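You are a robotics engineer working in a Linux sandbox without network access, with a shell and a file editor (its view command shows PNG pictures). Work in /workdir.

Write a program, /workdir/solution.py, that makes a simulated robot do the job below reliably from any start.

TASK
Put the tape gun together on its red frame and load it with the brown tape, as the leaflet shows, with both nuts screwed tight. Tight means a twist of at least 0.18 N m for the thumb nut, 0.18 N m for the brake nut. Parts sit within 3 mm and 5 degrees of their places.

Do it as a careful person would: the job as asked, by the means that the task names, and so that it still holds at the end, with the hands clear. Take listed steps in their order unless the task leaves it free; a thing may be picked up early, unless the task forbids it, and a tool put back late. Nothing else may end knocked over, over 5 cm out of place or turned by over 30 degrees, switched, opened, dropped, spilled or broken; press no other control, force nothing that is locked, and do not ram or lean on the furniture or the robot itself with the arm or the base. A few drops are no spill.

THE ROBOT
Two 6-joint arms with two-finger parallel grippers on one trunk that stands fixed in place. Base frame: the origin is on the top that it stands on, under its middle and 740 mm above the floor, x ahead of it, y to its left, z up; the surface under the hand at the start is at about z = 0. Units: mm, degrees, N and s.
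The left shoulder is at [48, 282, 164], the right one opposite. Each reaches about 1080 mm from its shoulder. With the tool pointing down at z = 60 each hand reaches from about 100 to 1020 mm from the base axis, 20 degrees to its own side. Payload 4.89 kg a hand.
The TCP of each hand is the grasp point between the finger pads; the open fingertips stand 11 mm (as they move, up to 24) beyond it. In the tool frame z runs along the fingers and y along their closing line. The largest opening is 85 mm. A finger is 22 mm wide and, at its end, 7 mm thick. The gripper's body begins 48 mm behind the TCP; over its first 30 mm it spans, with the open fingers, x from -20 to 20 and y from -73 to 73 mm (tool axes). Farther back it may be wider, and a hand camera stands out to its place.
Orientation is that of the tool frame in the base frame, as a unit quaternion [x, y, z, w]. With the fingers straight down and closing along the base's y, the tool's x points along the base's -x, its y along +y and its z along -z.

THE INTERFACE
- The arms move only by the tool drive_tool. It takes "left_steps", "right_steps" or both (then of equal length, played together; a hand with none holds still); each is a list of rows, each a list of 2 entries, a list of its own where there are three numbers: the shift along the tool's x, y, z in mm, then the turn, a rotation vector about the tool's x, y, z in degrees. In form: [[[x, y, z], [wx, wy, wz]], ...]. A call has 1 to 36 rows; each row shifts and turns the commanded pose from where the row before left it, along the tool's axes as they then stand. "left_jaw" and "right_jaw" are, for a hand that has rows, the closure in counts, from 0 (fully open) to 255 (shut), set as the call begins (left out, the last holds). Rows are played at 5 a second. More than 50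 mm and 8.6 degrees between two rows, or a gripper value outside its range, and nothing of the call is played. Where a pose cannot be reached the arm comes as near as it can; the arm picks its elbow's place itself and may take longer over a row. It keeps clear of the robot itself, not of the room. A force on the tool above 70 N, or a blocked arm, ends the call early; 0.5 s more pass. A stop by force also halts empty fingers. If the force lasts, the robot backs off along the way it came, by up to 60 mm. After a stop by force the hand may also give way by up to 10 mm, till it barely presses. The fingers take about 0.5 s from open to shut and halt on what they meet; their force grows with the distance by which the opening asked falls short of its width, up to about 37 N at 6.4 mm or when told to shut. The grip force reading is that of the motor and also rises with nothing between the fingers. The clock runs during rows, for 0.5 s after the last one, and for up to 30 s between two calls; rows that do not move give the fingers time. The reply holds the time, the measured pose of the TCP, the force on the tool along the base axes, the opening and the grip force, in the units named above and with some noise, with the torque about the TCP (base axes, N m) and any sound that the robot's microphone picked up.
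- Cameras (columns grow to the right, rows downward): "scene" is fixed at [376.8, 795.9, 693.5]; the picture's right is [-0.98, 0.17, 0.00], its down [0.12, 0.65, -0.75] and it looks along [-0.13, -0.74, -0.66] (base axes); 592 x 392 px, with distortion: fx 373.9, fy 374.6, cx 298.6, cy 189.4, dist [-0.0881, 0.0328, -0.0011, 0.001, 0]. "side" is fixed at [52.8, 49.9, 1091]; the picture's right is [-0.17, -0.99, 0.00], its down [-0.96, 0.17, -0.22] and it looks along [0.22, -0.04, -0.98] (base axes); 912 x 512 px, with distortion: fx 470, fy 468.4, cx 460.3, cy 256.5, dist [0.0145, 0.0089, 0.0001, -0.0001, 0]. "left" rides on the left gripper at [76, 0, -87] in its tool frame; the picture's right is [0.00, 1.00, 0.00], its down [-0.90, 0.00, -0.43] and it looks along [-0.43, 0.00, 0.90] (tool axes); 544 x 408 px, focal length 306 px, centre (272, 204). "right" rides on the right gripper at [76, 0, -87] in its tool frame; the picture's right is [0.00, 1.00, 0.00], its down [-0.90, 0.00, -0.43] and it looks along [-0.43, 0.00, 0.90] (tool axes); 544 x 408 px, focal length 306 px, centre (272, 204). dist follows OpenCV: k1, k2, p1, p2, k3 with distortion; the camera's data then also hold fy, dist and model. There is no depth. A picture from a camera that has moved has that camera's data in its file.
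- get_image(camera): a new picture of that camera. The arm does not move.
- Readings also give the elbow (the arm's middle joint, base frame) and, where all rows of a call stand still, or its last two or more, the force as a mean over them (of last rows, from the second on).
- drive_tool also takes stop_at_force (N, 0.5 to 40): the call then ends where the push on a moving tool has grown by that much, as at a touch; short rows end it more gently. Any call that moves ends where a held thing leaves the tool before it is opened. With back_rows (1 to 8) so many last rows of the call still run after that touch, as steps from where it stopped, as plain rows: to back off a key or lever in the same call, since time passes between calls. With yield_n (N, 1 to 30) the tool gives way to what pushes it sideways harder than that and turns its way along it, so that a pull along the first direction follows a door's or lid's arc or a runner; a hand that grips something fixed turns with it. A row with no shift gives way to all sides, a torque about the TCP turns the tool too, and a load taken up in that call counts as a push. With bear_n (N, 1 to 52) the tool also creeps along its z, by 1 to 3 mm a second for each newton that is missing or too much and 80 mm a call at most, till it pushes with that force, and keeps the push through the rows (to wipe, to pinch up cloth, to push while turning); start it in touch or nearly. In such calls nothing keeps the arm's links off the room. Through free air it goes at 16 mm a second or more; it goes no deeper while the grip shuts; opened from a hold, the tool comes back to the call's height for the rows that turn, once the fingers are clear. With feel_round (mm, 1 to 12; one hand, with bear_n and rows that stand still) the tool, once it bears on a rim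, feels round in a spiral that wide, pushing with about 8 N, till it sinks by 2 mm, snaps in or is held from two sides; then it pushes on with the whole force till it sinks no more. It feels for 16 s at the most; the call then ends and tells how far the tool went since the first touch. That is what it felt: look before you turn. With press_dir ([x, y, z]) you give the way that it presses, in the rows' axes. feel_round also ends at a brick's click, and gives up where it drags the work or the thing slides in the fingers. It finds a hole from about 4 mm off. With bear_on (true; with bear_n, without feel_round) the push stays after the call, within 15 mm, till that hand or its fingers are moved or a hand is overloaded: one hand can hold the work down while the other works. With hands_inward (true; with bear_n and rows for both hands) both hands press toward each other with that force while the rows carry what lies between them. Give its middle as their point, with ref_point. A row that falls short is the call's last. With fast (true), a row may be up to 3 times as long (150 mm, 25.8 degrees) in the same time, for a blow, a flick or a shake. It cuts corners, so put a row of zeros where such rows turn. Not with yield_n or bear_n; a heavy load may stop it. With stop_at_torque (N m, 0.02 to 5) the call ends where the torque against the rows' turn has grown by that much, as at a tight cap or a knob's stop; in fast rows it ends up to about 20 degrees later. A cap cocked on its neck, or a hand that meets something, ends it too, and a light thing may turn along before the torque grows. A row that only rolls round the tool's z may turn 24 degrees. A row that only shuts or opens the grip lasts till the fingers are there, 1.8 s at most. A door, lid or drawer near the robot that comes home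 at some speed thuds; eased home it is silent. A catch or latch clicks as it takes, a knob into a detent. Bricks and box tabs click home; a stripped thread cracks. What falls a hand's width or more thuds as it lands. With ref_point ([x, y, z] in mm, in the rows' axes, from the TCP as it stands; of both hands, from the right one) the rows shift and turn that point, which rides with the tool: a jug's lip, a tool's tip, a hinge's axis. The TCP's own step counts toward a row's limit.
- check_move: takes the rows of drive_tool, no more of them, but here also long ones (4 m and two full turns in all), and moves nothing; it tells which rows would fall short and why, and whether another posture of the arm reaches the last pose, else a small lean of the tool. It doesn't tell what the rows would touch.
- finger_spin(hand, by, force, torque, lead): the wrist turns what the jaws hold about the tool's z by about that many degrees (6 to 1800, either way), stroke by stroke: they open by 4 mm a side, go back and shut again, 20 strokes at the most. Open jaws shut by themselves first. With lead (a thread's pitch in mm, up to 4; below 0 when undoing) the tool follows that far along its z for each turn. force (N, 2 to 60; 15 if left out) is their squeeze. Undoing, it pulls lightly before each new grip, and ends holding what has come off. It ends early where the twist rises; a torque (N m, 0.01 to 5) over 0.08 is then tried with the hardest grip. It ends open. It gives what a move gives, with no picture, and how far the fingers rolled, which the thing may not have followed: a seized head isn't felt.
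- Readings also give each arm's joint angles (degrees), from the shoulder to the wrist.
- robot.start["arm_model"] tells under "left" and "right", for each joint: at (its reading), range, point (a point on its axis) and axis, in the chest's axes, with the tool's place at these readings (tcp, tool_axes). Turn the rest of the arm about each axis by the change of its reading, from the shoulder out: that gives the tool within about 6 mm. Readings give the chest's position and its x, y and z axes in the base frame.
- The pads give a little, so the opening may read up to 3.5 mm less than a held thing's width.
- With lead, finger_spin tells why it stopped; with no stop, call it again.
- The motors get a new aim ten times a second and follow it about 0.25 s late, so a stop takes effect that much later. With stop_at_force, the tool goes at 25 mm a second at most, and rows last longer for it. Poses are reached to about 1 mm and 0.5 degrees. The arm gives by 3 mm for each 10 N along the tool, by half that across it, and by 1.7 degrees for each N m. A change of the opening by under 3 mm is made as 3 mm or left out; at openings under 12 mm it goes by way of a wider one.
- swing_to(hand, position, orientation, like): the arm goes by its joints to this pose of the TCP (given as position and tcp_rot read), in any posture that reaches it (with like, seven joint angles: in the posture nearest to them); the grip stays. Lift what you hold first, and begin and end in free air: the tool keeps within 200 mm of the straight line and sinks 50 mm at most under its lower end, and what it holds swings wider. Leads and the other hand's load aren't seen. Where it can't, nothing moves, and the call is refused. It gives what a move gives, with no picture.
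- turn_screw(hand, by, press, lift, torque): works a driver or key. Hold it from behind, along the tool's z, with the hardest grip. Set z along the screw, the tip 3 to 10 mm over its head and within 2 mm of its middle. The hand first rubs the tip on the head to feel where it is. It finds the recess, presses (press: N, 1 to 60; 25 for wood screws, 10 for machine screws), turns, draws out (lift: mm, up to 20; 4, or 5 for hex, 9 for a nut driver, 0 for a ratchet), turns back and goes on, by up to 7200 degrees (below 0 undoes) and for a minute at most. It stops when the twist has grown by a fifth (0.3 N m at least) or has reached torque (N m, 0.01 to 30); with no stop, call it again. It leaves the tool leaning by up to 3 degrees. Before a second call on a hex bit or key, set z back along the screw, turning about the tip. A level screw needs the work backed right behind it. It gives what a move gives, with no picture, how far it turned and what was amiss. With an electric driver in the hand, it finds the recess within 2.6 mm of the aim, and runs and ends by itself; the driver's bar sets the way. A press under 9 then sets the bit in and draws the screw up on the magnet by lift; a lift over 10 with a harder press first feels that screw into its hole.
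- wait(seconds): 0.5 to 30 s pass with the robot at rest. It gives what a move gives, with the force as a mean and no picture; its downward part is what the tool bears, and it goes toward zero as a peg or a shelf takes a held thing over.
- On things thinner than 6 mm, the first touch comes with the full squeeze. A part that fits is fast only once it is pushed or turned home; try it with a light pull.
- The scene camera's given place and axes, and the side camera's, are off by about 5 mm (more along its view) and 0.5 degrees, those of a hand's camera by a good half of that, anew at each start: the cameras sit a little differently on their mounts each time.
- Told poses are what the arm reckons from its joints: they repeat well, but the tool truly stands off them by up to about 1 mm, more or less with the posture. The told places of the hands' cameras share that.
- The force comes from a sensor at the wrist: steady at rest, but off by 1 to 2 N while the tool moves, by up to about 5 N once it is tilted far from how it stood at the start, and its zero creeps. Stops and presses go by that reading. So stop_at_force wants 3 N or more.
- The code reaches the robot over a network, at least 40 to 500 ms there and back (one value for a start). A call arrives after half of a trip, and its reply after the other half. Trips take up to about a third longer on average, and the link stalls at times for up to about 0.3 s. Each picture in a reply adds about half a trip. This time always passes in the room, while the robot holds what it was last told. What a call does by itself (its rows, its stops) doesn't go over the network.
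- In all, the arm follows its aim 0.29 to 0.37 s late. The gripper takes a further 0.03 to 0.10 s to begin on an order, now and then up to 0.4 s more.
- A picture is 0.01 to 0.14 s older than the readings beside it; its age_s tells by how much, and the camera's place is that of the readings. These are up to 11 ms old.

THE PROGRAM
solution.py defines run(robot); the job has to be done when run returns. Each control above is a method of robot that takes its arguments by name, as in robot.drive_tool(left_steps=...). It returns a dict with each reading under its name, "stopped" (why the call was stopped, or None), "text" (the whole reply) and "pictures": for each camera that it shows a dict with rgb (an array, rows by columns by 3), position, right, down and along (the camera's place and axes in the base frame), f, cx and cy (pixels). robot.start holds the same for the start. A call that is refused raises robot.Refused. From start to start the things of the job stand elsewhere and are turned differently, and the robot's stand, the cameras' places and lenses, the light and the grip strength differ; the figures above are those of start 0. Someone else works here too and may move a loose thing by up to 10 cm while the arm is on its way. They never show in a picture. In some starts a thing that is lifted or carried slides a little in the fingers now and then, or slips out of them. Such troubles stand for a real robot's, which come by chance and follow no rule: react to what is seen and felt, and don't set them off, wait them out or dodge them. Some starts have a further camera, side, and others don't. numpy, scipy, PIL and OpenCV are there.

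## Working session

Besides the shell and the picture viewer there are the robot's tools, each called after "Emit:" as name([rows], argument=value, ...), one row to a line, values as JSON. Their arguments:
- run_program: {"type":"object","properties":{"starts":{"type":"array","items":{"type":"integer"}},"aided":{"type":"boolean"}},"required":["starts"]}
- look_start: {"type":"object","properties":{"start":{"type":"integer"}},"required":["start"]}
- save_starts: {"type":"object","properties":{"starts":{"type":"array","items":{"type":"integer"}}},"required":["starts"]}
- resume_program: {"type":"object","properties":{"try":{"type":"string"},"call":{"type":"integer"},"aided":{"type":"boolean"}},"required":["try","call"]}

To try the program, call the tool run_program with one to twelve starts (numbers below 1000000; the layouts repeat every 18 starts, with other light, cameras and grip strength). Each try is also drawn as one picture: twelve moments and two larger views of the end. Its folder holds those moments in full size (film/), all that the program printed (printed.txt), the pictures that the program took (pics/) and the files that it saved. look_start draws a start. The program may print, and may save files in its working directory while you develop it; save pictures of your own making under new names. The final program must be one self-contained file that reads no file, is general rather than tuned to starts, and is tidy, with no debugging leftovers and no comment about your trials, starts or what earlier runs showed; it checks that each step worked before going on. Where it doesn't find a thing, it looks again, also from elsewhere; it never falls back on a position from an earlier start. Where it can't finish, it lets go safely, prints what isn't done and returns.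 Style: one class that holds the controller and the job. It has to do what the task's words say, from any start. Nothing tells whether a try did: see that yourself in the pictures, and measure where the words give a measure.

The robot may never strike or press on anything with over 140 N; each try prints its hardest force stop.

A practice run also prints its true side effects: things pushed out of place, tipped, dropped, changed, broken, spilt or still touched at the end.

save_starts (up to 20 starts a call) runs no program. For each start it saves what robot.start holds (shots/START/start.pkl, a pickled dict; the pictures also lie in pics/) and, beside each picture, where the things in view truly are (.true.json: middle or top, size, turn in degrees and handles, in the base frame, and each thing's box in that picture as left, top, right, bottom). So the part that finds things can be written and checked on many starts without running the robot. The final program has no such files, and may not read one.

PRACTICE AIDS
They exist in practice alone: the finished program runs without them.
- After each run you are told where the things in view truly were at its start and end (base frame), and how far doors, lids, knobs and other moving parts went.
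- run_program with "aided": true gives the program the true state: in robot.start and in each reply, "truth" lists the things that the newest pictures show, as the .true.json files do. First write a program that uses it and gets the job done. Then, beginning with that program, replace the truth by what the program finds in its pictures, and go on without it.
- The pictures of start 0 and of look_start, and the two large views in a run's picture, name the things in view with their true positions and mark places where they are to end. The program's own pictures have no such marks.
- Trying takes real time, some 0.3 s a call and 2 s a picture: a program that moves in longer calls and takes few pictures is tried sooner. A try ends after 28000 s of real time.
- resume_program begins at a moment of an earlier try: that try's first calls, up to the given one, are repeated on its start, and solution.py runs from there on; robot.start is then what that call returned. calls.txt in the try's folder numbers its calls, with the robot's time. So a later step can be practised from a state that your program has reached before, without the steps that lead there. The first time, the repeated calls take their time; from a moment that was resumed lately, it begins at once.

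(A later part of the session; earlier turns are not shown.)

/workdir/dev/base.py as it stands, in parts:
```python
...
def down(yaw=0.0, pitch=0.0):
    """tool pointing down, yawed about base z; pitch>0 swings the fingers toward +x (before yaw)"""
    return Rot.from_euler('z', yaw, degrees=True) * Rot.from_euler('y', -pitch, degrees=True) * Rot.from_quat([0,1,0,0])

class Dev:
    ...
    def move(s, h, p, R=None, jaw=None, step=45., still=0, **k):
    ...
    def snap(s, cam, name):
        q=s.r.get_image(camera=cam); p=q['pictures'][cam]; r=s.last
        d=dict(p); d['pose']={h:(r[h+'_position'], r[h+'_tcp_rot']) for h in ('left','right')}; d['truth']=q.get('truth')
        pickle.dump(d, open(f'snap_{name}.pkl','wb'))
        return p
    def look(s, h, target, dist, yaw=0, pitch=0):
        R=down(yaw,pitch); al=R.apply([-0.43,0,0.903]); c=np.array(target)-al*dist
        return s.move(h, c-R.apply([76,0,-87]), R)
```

```bash
cd /workdir; ls runs/003_start0 runs/003_start0/pics; cat > dev/tile.py <<'EOF'
import pickle, numpy as np, cv2, sys
def load(f): return pickle.load(open(f,'rb'))
def tile(ims, cols, out, scale=1):
    h=max(i.shape[0] for i in ims); w=max(i.shape[1] for i in ims)
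    rows=(len(ims)+cols-1)//cols
    T=np.zeros((rows*h,cols*w,3),np.uint8)
    for k,i in enumerate(ims):
        if i.ndim==2: i=np.dstack([i]*3)
        T[k//cols*h:k//cols*h+i.shape[0], k%cols*w:k%cols*w+i.shape[1]]=i
    if scale!=1: T=cv2.resize(T,None,fx=scale,fy=scale,interpolation=cv2.INTER_CUBIC)
    cv2.imwrite(out,T[...,::-1])
EOF
python3 - <<'EOF'
import sys; sys.path.insert(0,'dev')
from tile import *
ims=[load(f'runs/003_start0/snap_leaf{k}.pkl')['rgb'][::-1,::-1] for k in range(12)]
tile(ims[:4],2,'pics/a.png',1.4);tile(ims[4:8],2,'pics/b.png',1.4);tile(ims[8:],2,'pics/c.png',1.4)
EOF
```

```text
runs/003_start0:
calls.txt
film
film.png
pics
printed.txt
snap_leaf0.pkl
snap_leaf1.pkl
snap_leaf10.pkl
snap_leaf11.pkl
snap_leaf2.pkl
snap_leaf3.pkl
snap_leaf4.pkl
snap_leaf5.pkl
snap_leaf6.pkl
snap_leaf7.pkl
snap_leaf8.pkl
snap_leaf9.pkl
solution.py

runs/003_start0/pics:
000_left.json
000_left.png
000_right.json
000_right.png
000_scene.json
000_scene.png
000_side.json
000_side.png
005_left.json
005_left.png
007_left.json
007_left.png
009_left.json
009_left.png
012_left.json
012_left.png
014_left.json
014_left.png
016_left.json
016_left.png
019_left.json
019_left.png
021_left.json
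021_left.png
023_left.json
023_left.png
026_left.json
026_left.png
028_left.json
028_left.png
030_left.json
030_left.png
031_side.json
031_side.png
```

View /workdir/pics/a.png

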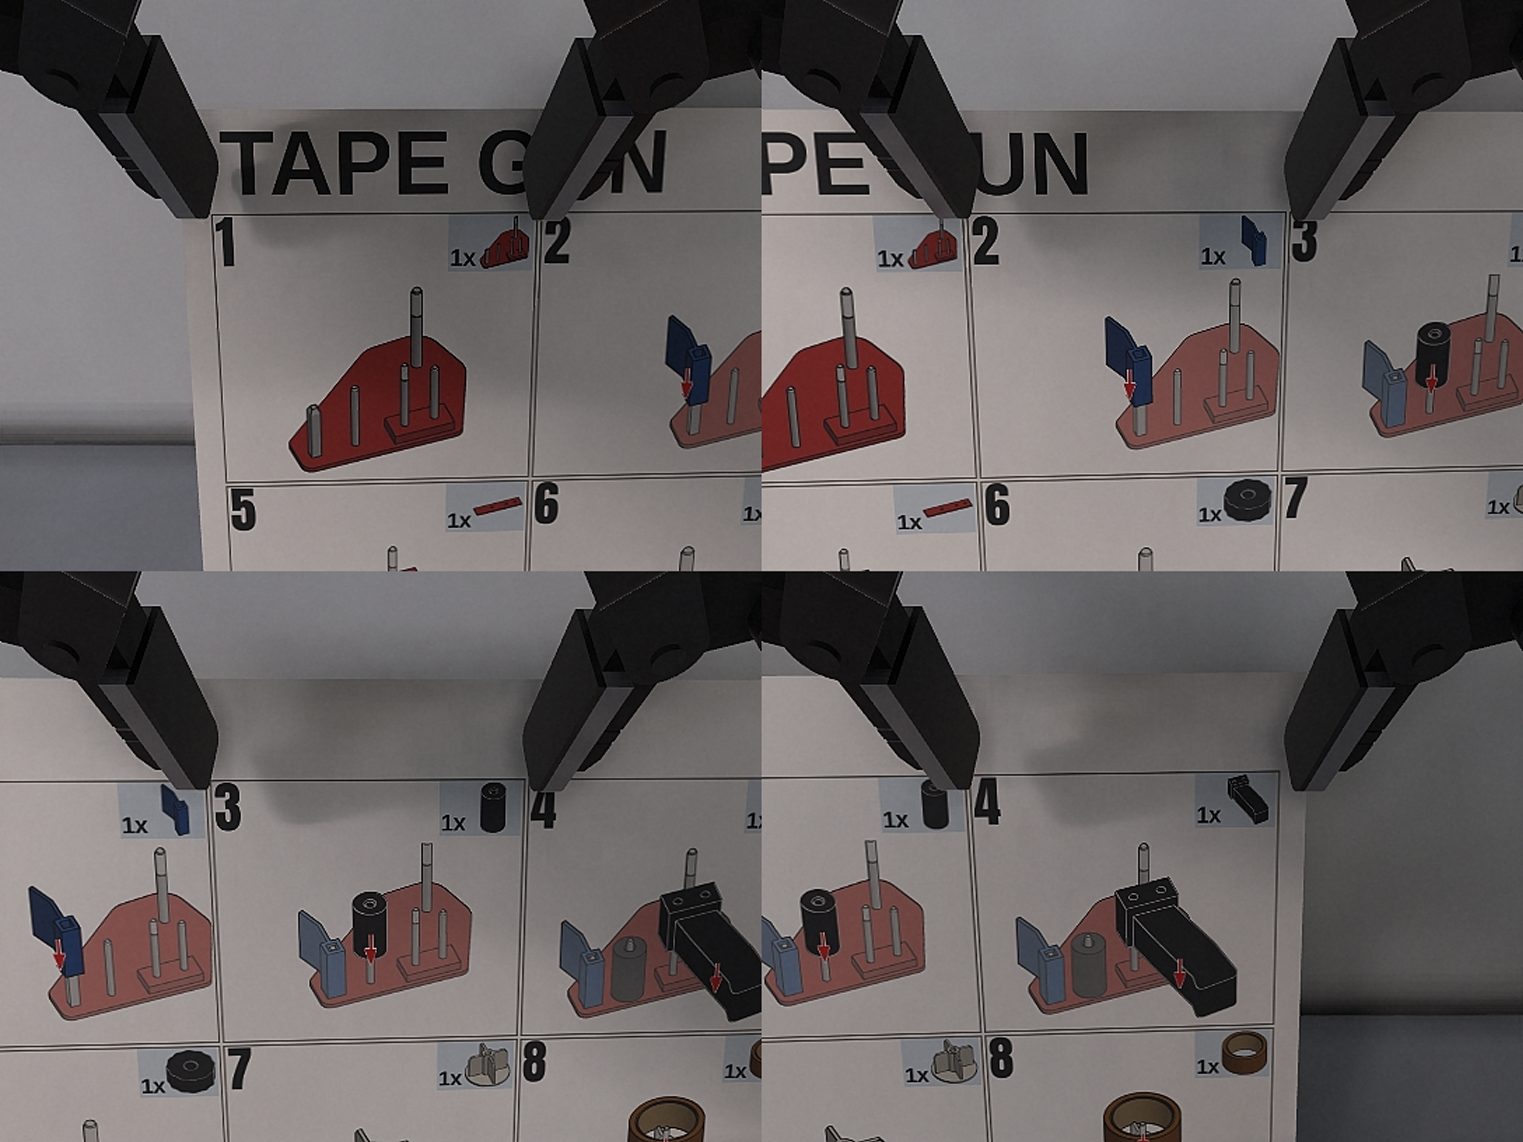

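View /workdir/pics/b.png

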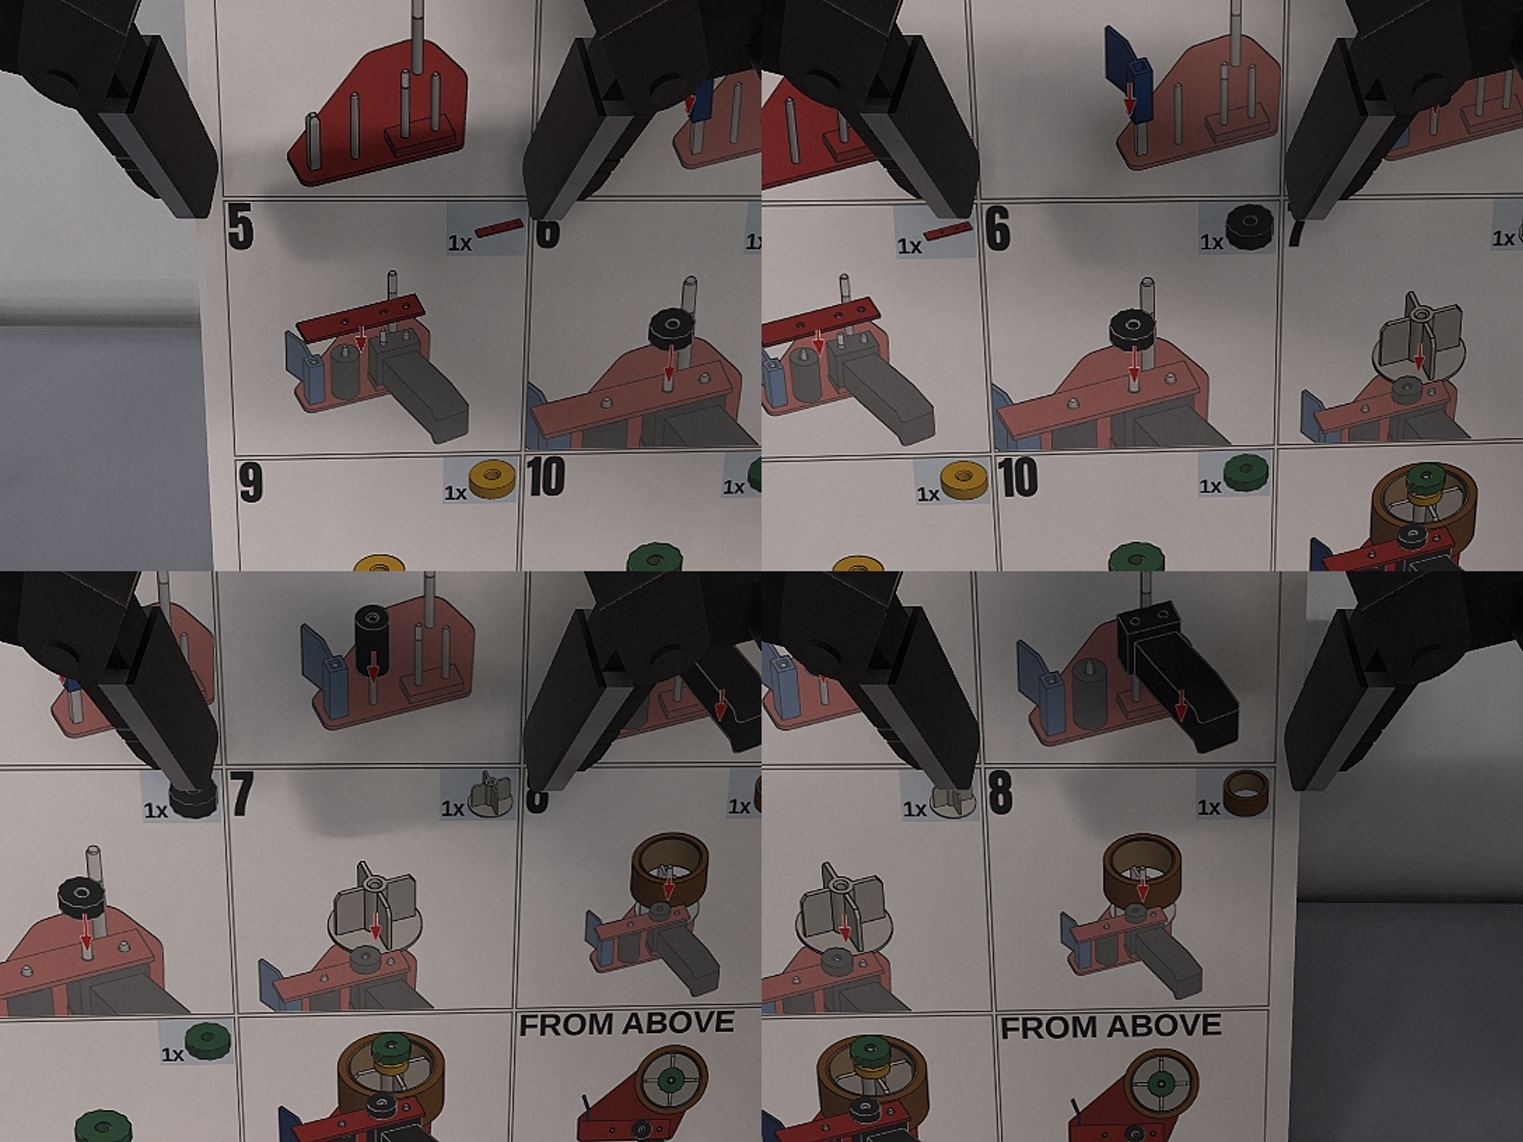

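View /workdir/pics/c.png

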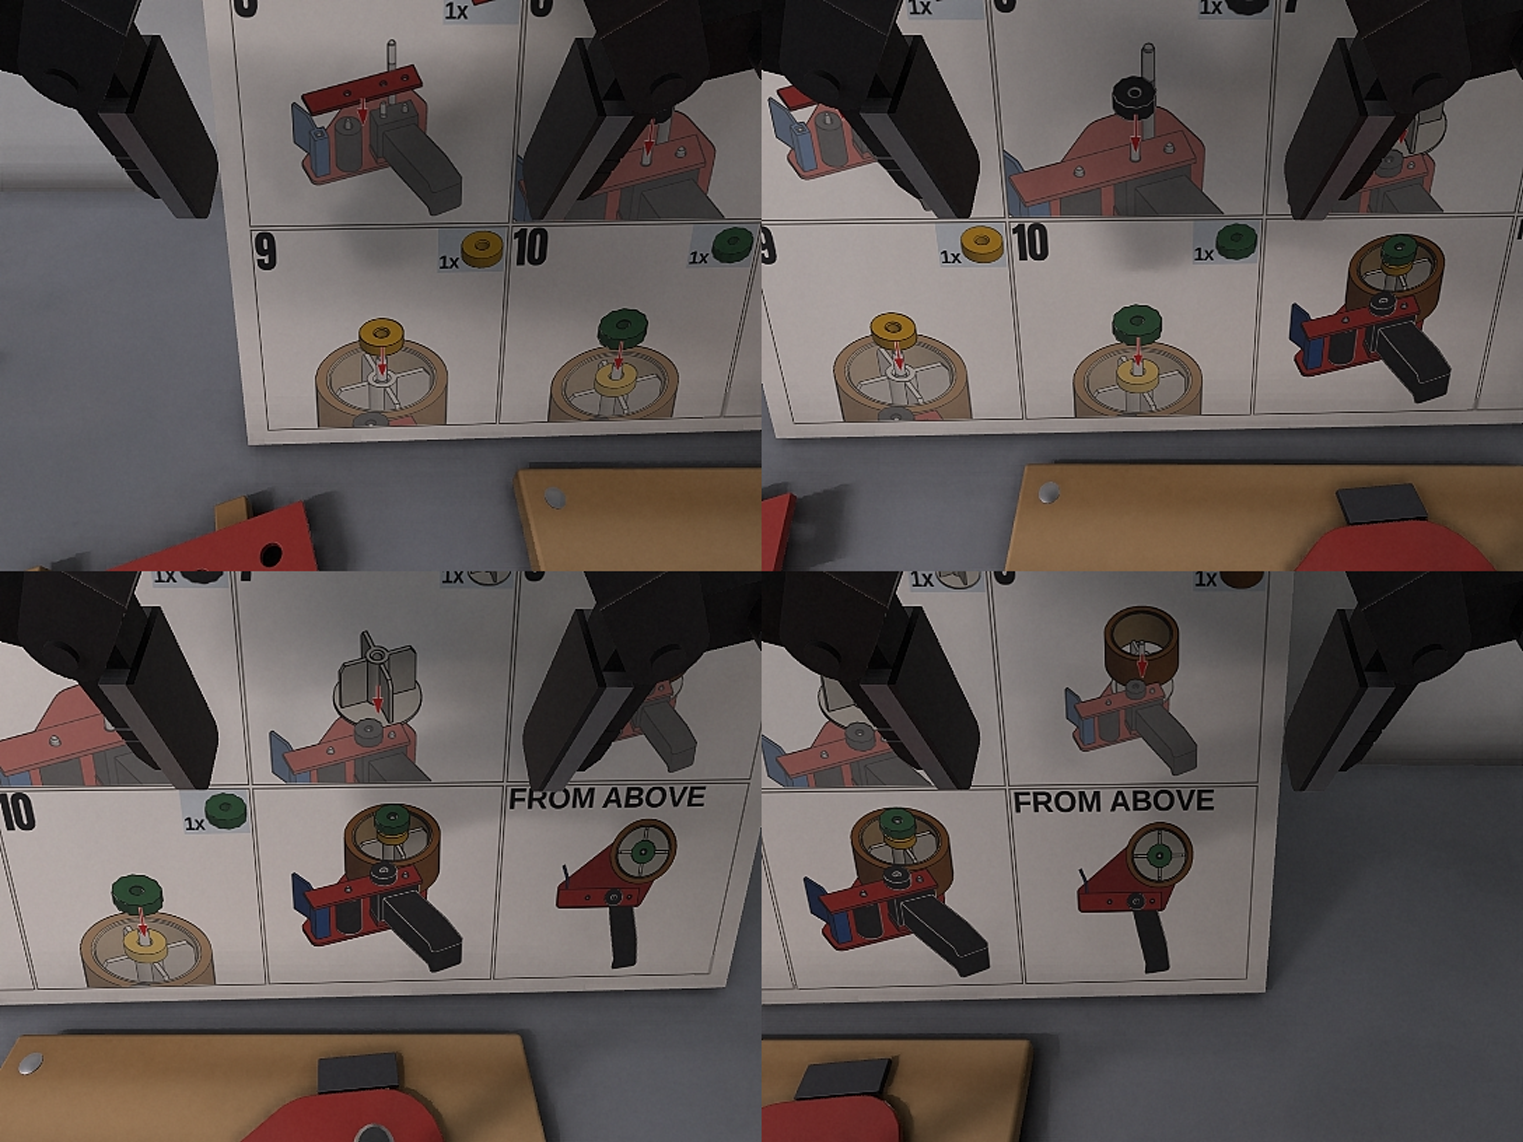

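```bash
cd /workdir; cat > dev/e2.py <<'EOF'
def run(robot):
    d=Dev(robot)
    T={t['name']:t for t in robot.start['truth']}
    d.move('right',[450,-450,330])
    d.move('left',[400,243,339])
    k=0
    for yaw,pitch,dist in ((0,0,250),(0,-25,260),(60,0,250),(-60,0,250),(-90,15,260),(0,30,250)):
        d.look('left',[381,2,40],dist,yaw,pitch); d.snap('left',f'frame{k}'); k+=1
    d.move('left',[300,100,250],down())
    for n,z in (('tape hub',30),('wiper flap',30),('pressure roller',30),('cheek bar',14),('pistol grip',25)):
        c=T[n]['centre'][:2]+[z]
        for k,(yaw,pitch,dist) in enumerate(((0,-25,200),(0,0,200),(-90,10,200),(80,10,200))):
            if n=='cheek bar' and k==3: yaw=-45
            d.look('left',c,dist,yaw,pitch); d.snap('left',f'{n.split()[-1]}_{k}')
    d.move('left',[450,450,330],down())
    for n,z in (('parcel tape',30),('thumb nut',10),('brake disc',5),('brake nut',10)):
        c=T[n]['centre'][:2]+[z]
        for k,(yaw,pitch,dist) in enumerate(((0,-25,200),(0,0,200 if z>20 else 165),(80,10,200))):
            d.look('right',c,dist,yaw,pitch); d.snap('right',f'{n.replace(" ","")}_{k}')
EOF
cat dev/base.py dev/e2.py > solution.py
python3 - <<'EOF'
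import sys; sys.path.insert(0,'dev')
from tile import *
L=lambda k:load(f'runs/003_start0/snap_leaf{k}.pkl')['rgb'][::-1,::-1]
tile([L(11)[150:300,0:380], L(1)[150:340,150:380], L(4)[150:330,150:380],L(3)[150:340,150:380]],2,'pics/a.png',2.4)
EOF
```

```text
(no output)
```

Emit:
run_program(starts=[0], aided=true)

```text
start 0: the program ran to its end; ended at 117 s after 80 calls; force stops 0; side effects: none; picture: runs/004_start0/film.png
truly, at the start (base frame, mm): wiper flap middle [187.0, 236.0, 26.0], turned -56.0 degrees; pressure roller middle [285.0, 187.0, 26.0], turned 101.0 degrees; pistol grip middle [438.0, 417.0, 22.0], turned -104.0 degrees; cheek bar middle [416.0, 241.0, 14.0], turned -71.0 degrees; tape hub middle [207.0, 96.0, 26.0], turned -15.0 degrees; parcel tape middle [340.0, -230.0, 24.0], turned 1.0 degrees; brake disc middle [228.0, -349.0, 5.0], turned -93.0 degrees; thumb nut middle [225.0, -199.0, 8.0], turned -59.0 degrees; brake nut middle [323.0, -376.0, 8.0], turned 48.0 degrees; leaflet middle [578.0, 8.0, 133.0], turned -89.0 degrees; rib rest middle [416.0, 241.0, 6.0], turned 19.0 degrees; tape gun frame middle [381.0, 2.0, 52.0], turned -90.0 degrees
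truly, at the end (base frame, mm): wiper flap middle [187.0, 236.0, 26.0], turned -56.0 degrees; pressure roller middle [285.0, 187.0, 26.0], turned 101.0 degrees; pistol grip middle [438.0, 417.0, 22.0], turned -104.0 degrees; cheek bar middle [416.0, 241.0, 14.0], turned -71.0 degrees; tape hub middle [207.0, 96.0, 26.0], turned -15.0 degrees; parcel tape middle [340.0, -230.0, 24.0], turned 1.0 degrees; brake disc middle [228.0, -349.0, 5.0], turned -93.0 degrees; thumb nut middle [225.0, -199.0, 8.0], turned -59.0 degrees; brake nut middle [323.0, -376.0, 8.0], turned 48.0 degrees; rib rest middle [416.0, 241.0, 6.0], turned 19.0 degrees; tape gun frame middle [381.0, 2.0, 52.0], turned -90.0 degrees
.4] err [-0.54 -0.66 -0.04] 0.31 F [0.0, -0.9, -0.6] w 85.3 t 70.1 [] [-0.4, -13.2, 0.0, 142.4, 136.3, 83.0, -44.7]
left -> [468.5 417.  114.1] err [-0.09  0.3  -0.06] 0.33 F [-0.6, -0.7, 1.0] w 85.3 t 72.8 [] [-14.9, 9.6, 0.0, 112.6, 97.8, 96.2, -13.9]
left -> [428.  417.  118.6] err [ 0.4 -0.5 -0.5] 0.43 F [0.3, -0.6, 0.4] w 85.3 t 74.7 [] [-20.6, -11.0, 0.0, 135.5, 124.8, 90.2, -20.5]
left -> [438.  443.1 115.4] err [ 0.   -0.2  -0.24] 0.4 F [-0.8, -1.4, 0.2] w 85.3 t 78.2 [] [-30.4, -8.6, 0.0, 133.1, 119.4, 81.1, -120.9]
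left -> [433.5 391.3 115.4] err [-0.17  0.51 -0.14] 0.3 F [-0.2, -0.1, 0.3] w 85.3 t 83.7 [] [-10.3, -8.7, 0.0, 135.7, 130.3, 99.4, 69.4]
left -> [450. 450. 330.] err [-0.4 -0.4  0.8] 0.26 F [-0.4, -1.4, -0.4] w 85.3 t 87.0 [] [-24.3, -17.1, 0.0, 106.7, 89.7, 90.1, -24.2]
right -> [ 370.5 -230.   119.1] err [-0.59 -0.1   0.04] 0.47 F [1.5, -0.2, 0.6] w 85.3 t 89.2 [] [7.6, 1.6, 0.0, 120.5, 97.1, 86.9, 6.6]
right -> [ 330.  -230.   123.6] err [ 0.8 -0.3 -0.4] 0.5 F [0.6, 0.2, -0.2] w 85.3 t 91.1 [] [10.9, -18.6, 0.0, 139.6, 121.4, 89.7, 11.0]
right -> [ 335.5 -255.7  120.4] err [-0.57  0.71  0.46] 0.48 F [0.2, -0.1, -0.5] w 85.3 t 94.4 [] [-1.8, -24.7, 0.0, 144.2, 120.9, 80.6, -81.7]
right -> [ 255.5 -199.    99.1] err [ 0.31  0.6  -0.06] 0.46 F [2.0, 0.0, 0.8] w 85.3 t 97.7 [] [15.4, -9.0, 0.0, 134.0, 100.8, 83.4, 14.5]
right -> [ 230. -199.   72.] err [0.45 0.   0.3 ] 0.36 F [0.2, 0.4, -0.6] w 85.3 t 99.6 [] [23.4, -22.8, 0.0, 150.9, 128.2, 89.8, 23.3]
right -> [ 220.5 -224.7  100.4] err [-0.17 -0.29 -0.64] 0.35 F [0.5, 0.1, 0.3] w 85.3 t 102.9 [] [7.2, -44.1, 0.0, 154.4, 113.1, 80.7, -72.7]
right -> [ 258.5 -349.    94.1] err [0.21 0.1  0.34] 0.23 F [1.6, 0.3, 0.4] w 85.3 t 106.2 [] [-12.6, -19.9, 0.0, 142.0, 97.6, 95.1, -11.4]
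right -> [ 233. -349.   67.] err [10.45  0.1  11.  ] 10.56 F [1.1, 0.1, 0.7] w 85.3 t 107.9 [] [-16.9, -36.5, 0.0, 152.5, 105.8, 93.0, -16.6]
right -> [ 223.5 -374.7   95.4] err [ 14.33  17.91 -12.44] 56.95 F [0.6, 0.1, -0.6] w 85.3 t 109.8 [] [-23.3, -47.3, 0.0, 155.0, 102.3, 91.3, -47.8]
right -> [ 353.5 -376.    99.1] err [ 0.01 -0.5  -0.26] 0.31 F [1.7, 0.2, -0.3] w 85.3 t 111.6 [] [-13.5, -4.6, 0.0, 130.2, 100.9, 95.5, -12.4]
right -> [ 328. -376.   72.] err [0.15 0.1  0.5 ] 0.4 F [0.5, 0.1, 0.3] w 85.3 t 113.5 [] [-20.2, -24.7, 0.0, 151.7, 127.3, 90.1, -20.0]
right -> [ 318.5 -401.7  100.4] err [ 0.13 -0.49  0.16] 0.28 F [0.4, -0.2, -0.4] w 85.3 t 116.8 [] [-37.7, -34.4, 0.0, 149.7, 110.4, 80.9, -118.1]
```

View /workdir/pics/a.png

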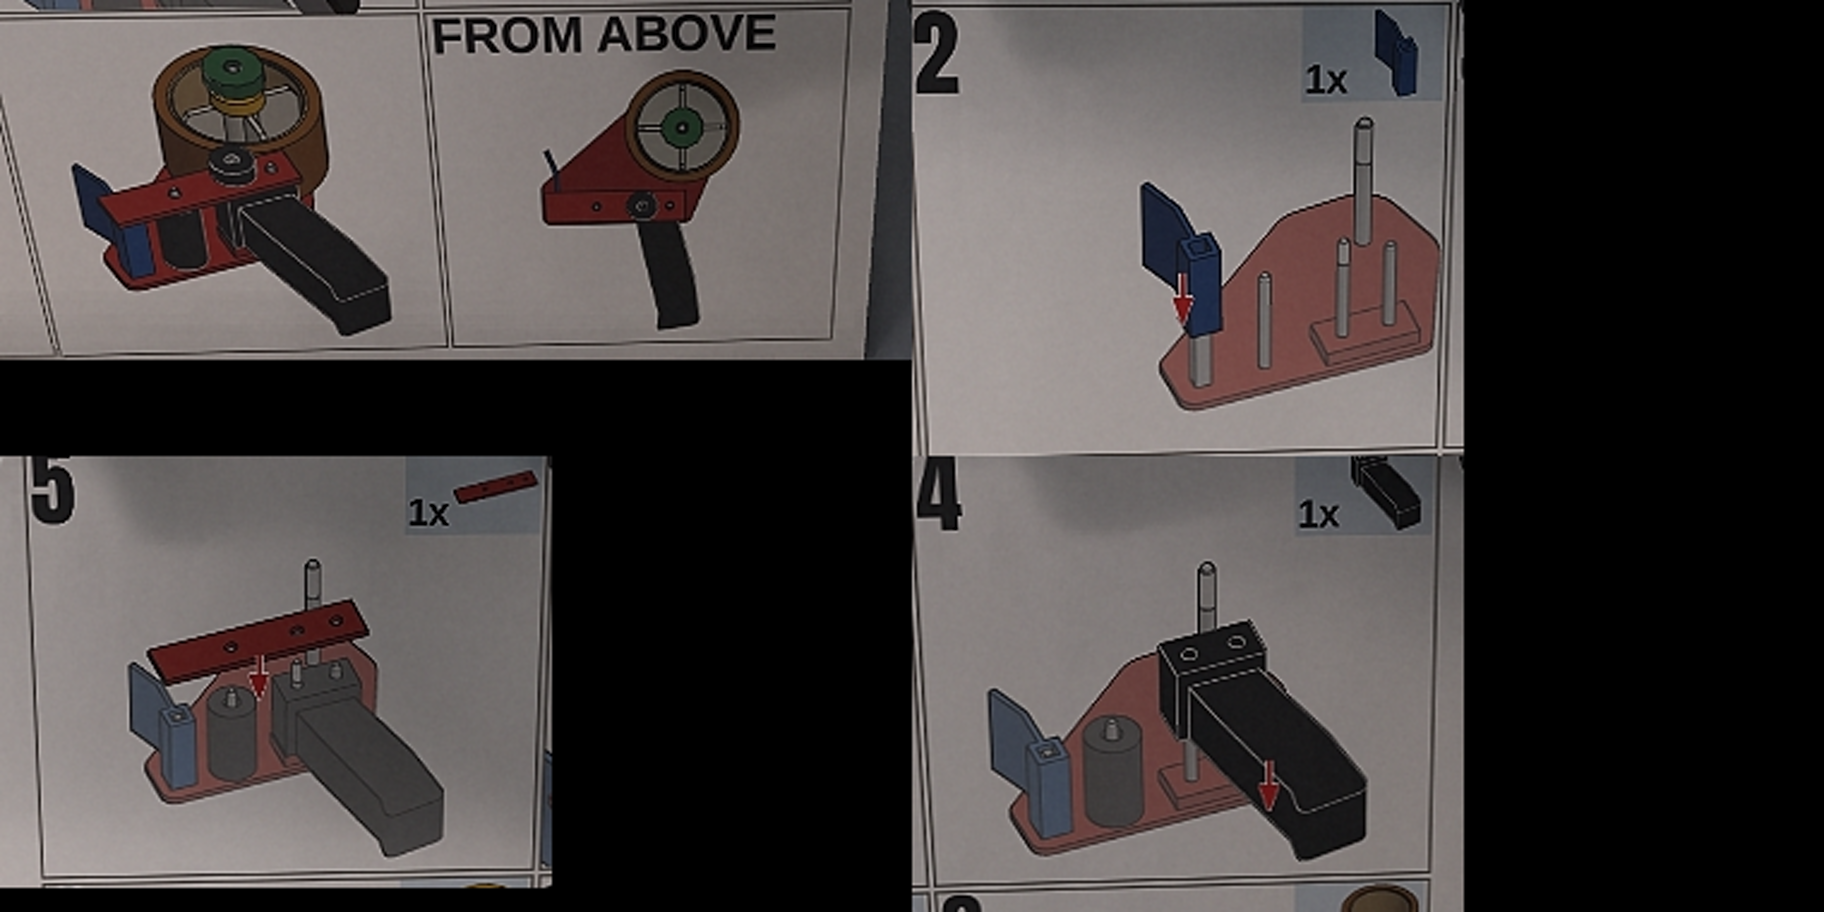

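```bash
cd /workdir; cat runs/004_start0/printed.txt | head -32; python3 - <<'EOF'
import sys; sys.path.insert(0,'dev')
from tile import *
def L(k):
    a=load(f'runs/004_start0/snap_{k}.pkl')['rgb'][::-1,::-1]
    return (255*(a/255.)**0.65).astype(np.uint8)
tile([L(f'frame{k}') for k in range(6)],3,'pics/a.png',1.1)
tile([L(f'{n}_{k}')[104:304,152:392] for n in ('hub','flap','roller') for k in range(4)],4,'pics/b.png',1.8)
tile([L(f'{n}_{k}')[54:354,112:432] for n in ('bar','grip') for k in range(4)],4,'pics/c.png',1.4)
tile([L('parceltape_%d'%k)[94:314,152:392] for k in range(3)]+[cv2.resize(L(f'{n}_{k}')[149:259,212:332],None,fx=2,fy=2,interpolation=cv2.INTER_CUBIC) for n in ('thumbnut','brakedisc','brakenut') for k in range(3)],6,'pics/d.png',1.25)
EOF
```

```text
right -> [ 450. -450.  330.] err [-0.8  0.2 -0.1] 0.26 F [0.2, 0.6, -0.3] w 85.3 t 2.0 [] [-24.6, -17.2, 0.0, 106.9, 89.8, 89.8, -24.6]
left -> [400. 243. 339.] err [-0.8  0.  -0.3] 0.23 F [-0.3, -0.7, 0.5] w 85.3 t 3.6 [] [7.1, -18.4, 0.0, 106.5, 88.3, 90.0, 7.1]
left -> [349.5   2.  178.8] err [0.1  0.1  0.15] 0.23 F [-0.1, -0.4, 0.9] w 85.3 t 5.8 [] [40.1, 4.9, 0.0, 110.2, 115.0, 90.2, 40.1]
left -> [411.    2.  189.1] err [0.39 0.6  0.04] 0.71 F [-1.1, -1.0, 1.4] w 85.3 t 7.7 [] [29.8, 18.5, 0.0, 89.5, 86.1, 77.3, 27.3]
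left -> [365.2 -25.3 178.8] err [-0.35  0.38 -0.45] 0.51 F [0.1, -0.9, 0.1] w 85.3 t 10.6 [] [41.4, 9.1, 0.0, 105.4, 114.3, 90.4, 101.3]
left -> [365.2  29.3 178.8] err [ 0.05 -0.28 -0.05] 0.36 F [-0.1, -1.3, 0.3] w 85.3 t 14.7 [] [36.2, 3.1, 0.0, 112.3, 115.5, 89.7, -23.9]
left -> [381.   74.8 173.5] err [-0.4   0.47 -0.08] 0.15 F [-0.8, -1.8, 0.2] w 85.3 t 16.8 [] [23.1, -5.0, 0.0, 124.0, 125.1, 76.3, -66.2]
left -> [284.3   2.  144.4] err [-0.05 -1.    0.79] 0.15 F [-0.3, -1.4, -1.4] w 85.3 t 20.3 [] [58.1, 3.2, 0.0, 128.8, 148.8, 115.1, 54.4]
left -> [300. 100. 250.] err [ 0.1  0.  -0.1] 0.47 F [-0.1, -0.4, -0.8] w 85.3 t 22.2 [] [33.5, -14.5, 0.0, 116.8, 102.4, 90.0, 33.9]
left -> [237.5  96.  119.1] err [-0.29  1.   -0.26] 0.44 F [-0.2, -0.7, 1.0] w 85.3 t 23.8 [] [30.9, -1.9, 0.0, 124.9, 100.8, 77.6, 28.2]
left -> [197.   96.  123.6] err [ 0.3 -0.4  0.4] 0.38 F [-0.7, -0.5, -0.1] w 85.3 t 25.7 [] [44.6, -14.5, 0.0, 136.8, 122.4, 89.9, 44.9]
left -> [207.  122.1 120.4] err [ 0.   -0.2  -0.34] 0.56 F [-0.3, -1.2, 0.3] w 85.3 t 29.2 [] [33.0, -23.9, 0.0, 145.3, 127.0, 81.5, -57.0]
left -> [202.5  70.3 120.4] err [ 0.03  0.01 -0.24] 0.23 F [0.3, -0.1, -0.2] w 85.3 t 34.6 [] [52.0, -4.5, 0.0, 128.1, 116.7, 97.4, 132.5]
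left -> [217.5 236.  119.1] err [-0.49  0.    0.64] 0.39 F [-0.6, -0.7, 1.0] w 85.3 t 37.9 [] [10.2, -20.6, 0.0, 138.2, 92.6, 85.4, 9.5]
left -> [177.  236.  123.6] err [ 0.8 -0.1 -0.5] 0.41 F [0.4, -0.6, 0.0] w 85.3 t 39.8 [] [19.5, -47.0, 0.0, 150.2, 103.5, 89.9, 19.5]
left -> [187.  262.1 120.4] err [ -9.   -22.     2.46] 77.61 F [-0.1, -1.0, 0.3] w 85.3 t 41.5 [] [17.2, -49.6, 0.0, 150.9, 102.5, 89.3, 4.5]
left -> [182.5 210.3 120.4] err [-0.07 -0.69 -0.44] 0.17 F [-0.6, -0.9, -0.4] w 85.3 t 45.0 [] [36.6, -30.0, 0.0, 145.1, 110.6, 99.0, 116.8]
left -> [315.5 187.  119.1] err [0.61 0.6  0.04] 0.37 F [-0.3, -0.3, 0.5] w 85.3 t 48.3 [] [14.5, -2.3, 0.0, 124.6, 97.9, 83.6, 13.0]
left -> [275.  187.  123.6] err [ 0.6 -0.4  0.2] 0.11 F [-0.2, 0.2, -0.1] w 85.3 t 50.2 [] [22.4, -20.9, 0.0, 140.8, 119.9, 90.0, 22.5]
left -> [285.  213.1 120.4] err [-0.8  -0.1   0.66] 0.36 F [-0.3, -0.9, -0.1] w 85.3 t 53.7 [] [7.8, -28.5, 0.0, 145.9, 118.6, 80.3, -82.1]
left -> [280.5 161.3 120.4] err [-0.07 -0.29 -0.84] 0.3 F [0.3, -0.3, 0.2] w 85.3 t 59.2 [] [33.3, -11.5, 0.0, 134.8, 119.4, 99.2, 113.9]
left -> [446.5 241.  103.1] err [ 0.31 -1.1   0.54] 0.36 F [-0.9, -0.3, 1.0] w 85.3 t 62.5 [] [5.3, 11.5, 0.0, 111.8, 98.5, 87.8, 4.6]
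left -> [406.  241.  107.6] err [ 0.2 -0.1  0.1] 0.2 F [0.3, -0.8, -0.3] w 85.3 t 64.3 [] [7.2, -6.3, 0.0, 133.4, 127.1, 89.9, 7.3]
left -> [416.  267.1 104.4] err [ 0.3   0.5  -0.24] 0.26 F [0.4, -1.1, 0.4] w 85.3 t 67.8 [] [-3.8, -8.2, 0.0, 136.1, 127.2, 80.1, -94.0]
left -> [397.5 259.5 104.4] err [-0.54 -0.66 -0.04] 0.31 F [0.0, -0.9, -0.6] w 85.3 t 70.1 [] [-0.4, -13.2, 0.0, 142.4, 136.3, 83.0, -44.7]
left -> [468.5 417.  114.1] err [-0.09  0.3  -0.06] 0.33 F [-0.6, -0.7, 1.0] w 85.3 t 72.8 [] [-14.9, 9.6, 0.0, 112.6, 97.8, 96.2, -13.9]
left -> [428.  417.  118.6] err [ 0.4 -0.5 -0.5] 0.43 F [0.3, -0.6, 0.4] w 85.3 t 74.7 [] [-20.6, -11.0, 0.0, 135.5, 124.8, 90.2, -20.5]
left -> [438.  443.1 115.4] err [ 0.   -0.2  -0.24] 0.4 F [-0.8, -1.4, 0.2] w 85.3 t 78.2 [] [-30.4, -8.6, 0.0, 133.1, 119.4, 81.1, -120.9]
left -> [433.5 391.3 115.4] err [-0.17  0.51 -0.14] 0.3 F [-0.2, -0.1, 0.3] w 85.3 t 83.7 [] [-10.3, -8.7, 0.0, 135.7, 130.3, 99.4, 69.4]
left -> [450. 450. 330.] err [-0.4 -0.4  0.8] 0.26 F [-0.4, -1.4, -0.4] w 85.3 t 87.0 [] [-24.3, -17.1, 0.0, 106.7, 89.7, 90.1, -24.2]
right -> [ 370.5 -230.   119.1] err [-0.59 -0.1   0.04] 0.47 F [1.5, -0.2, 0.6] w 85.3 t 89.2 [] [7.6, 1.6, 0.0, 120.5, 97.1, 86.9, 6.6]
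right -> [ 330.  -230.   123.6] err [ 0.8 -0.3 -0.4] 0.5 F [0.6, 0.2, -0.2] w 85.3 t 91.1 [] [10.9, -18.6, 0.0, 139.6, 121.4, 89.7, 11.0]
```

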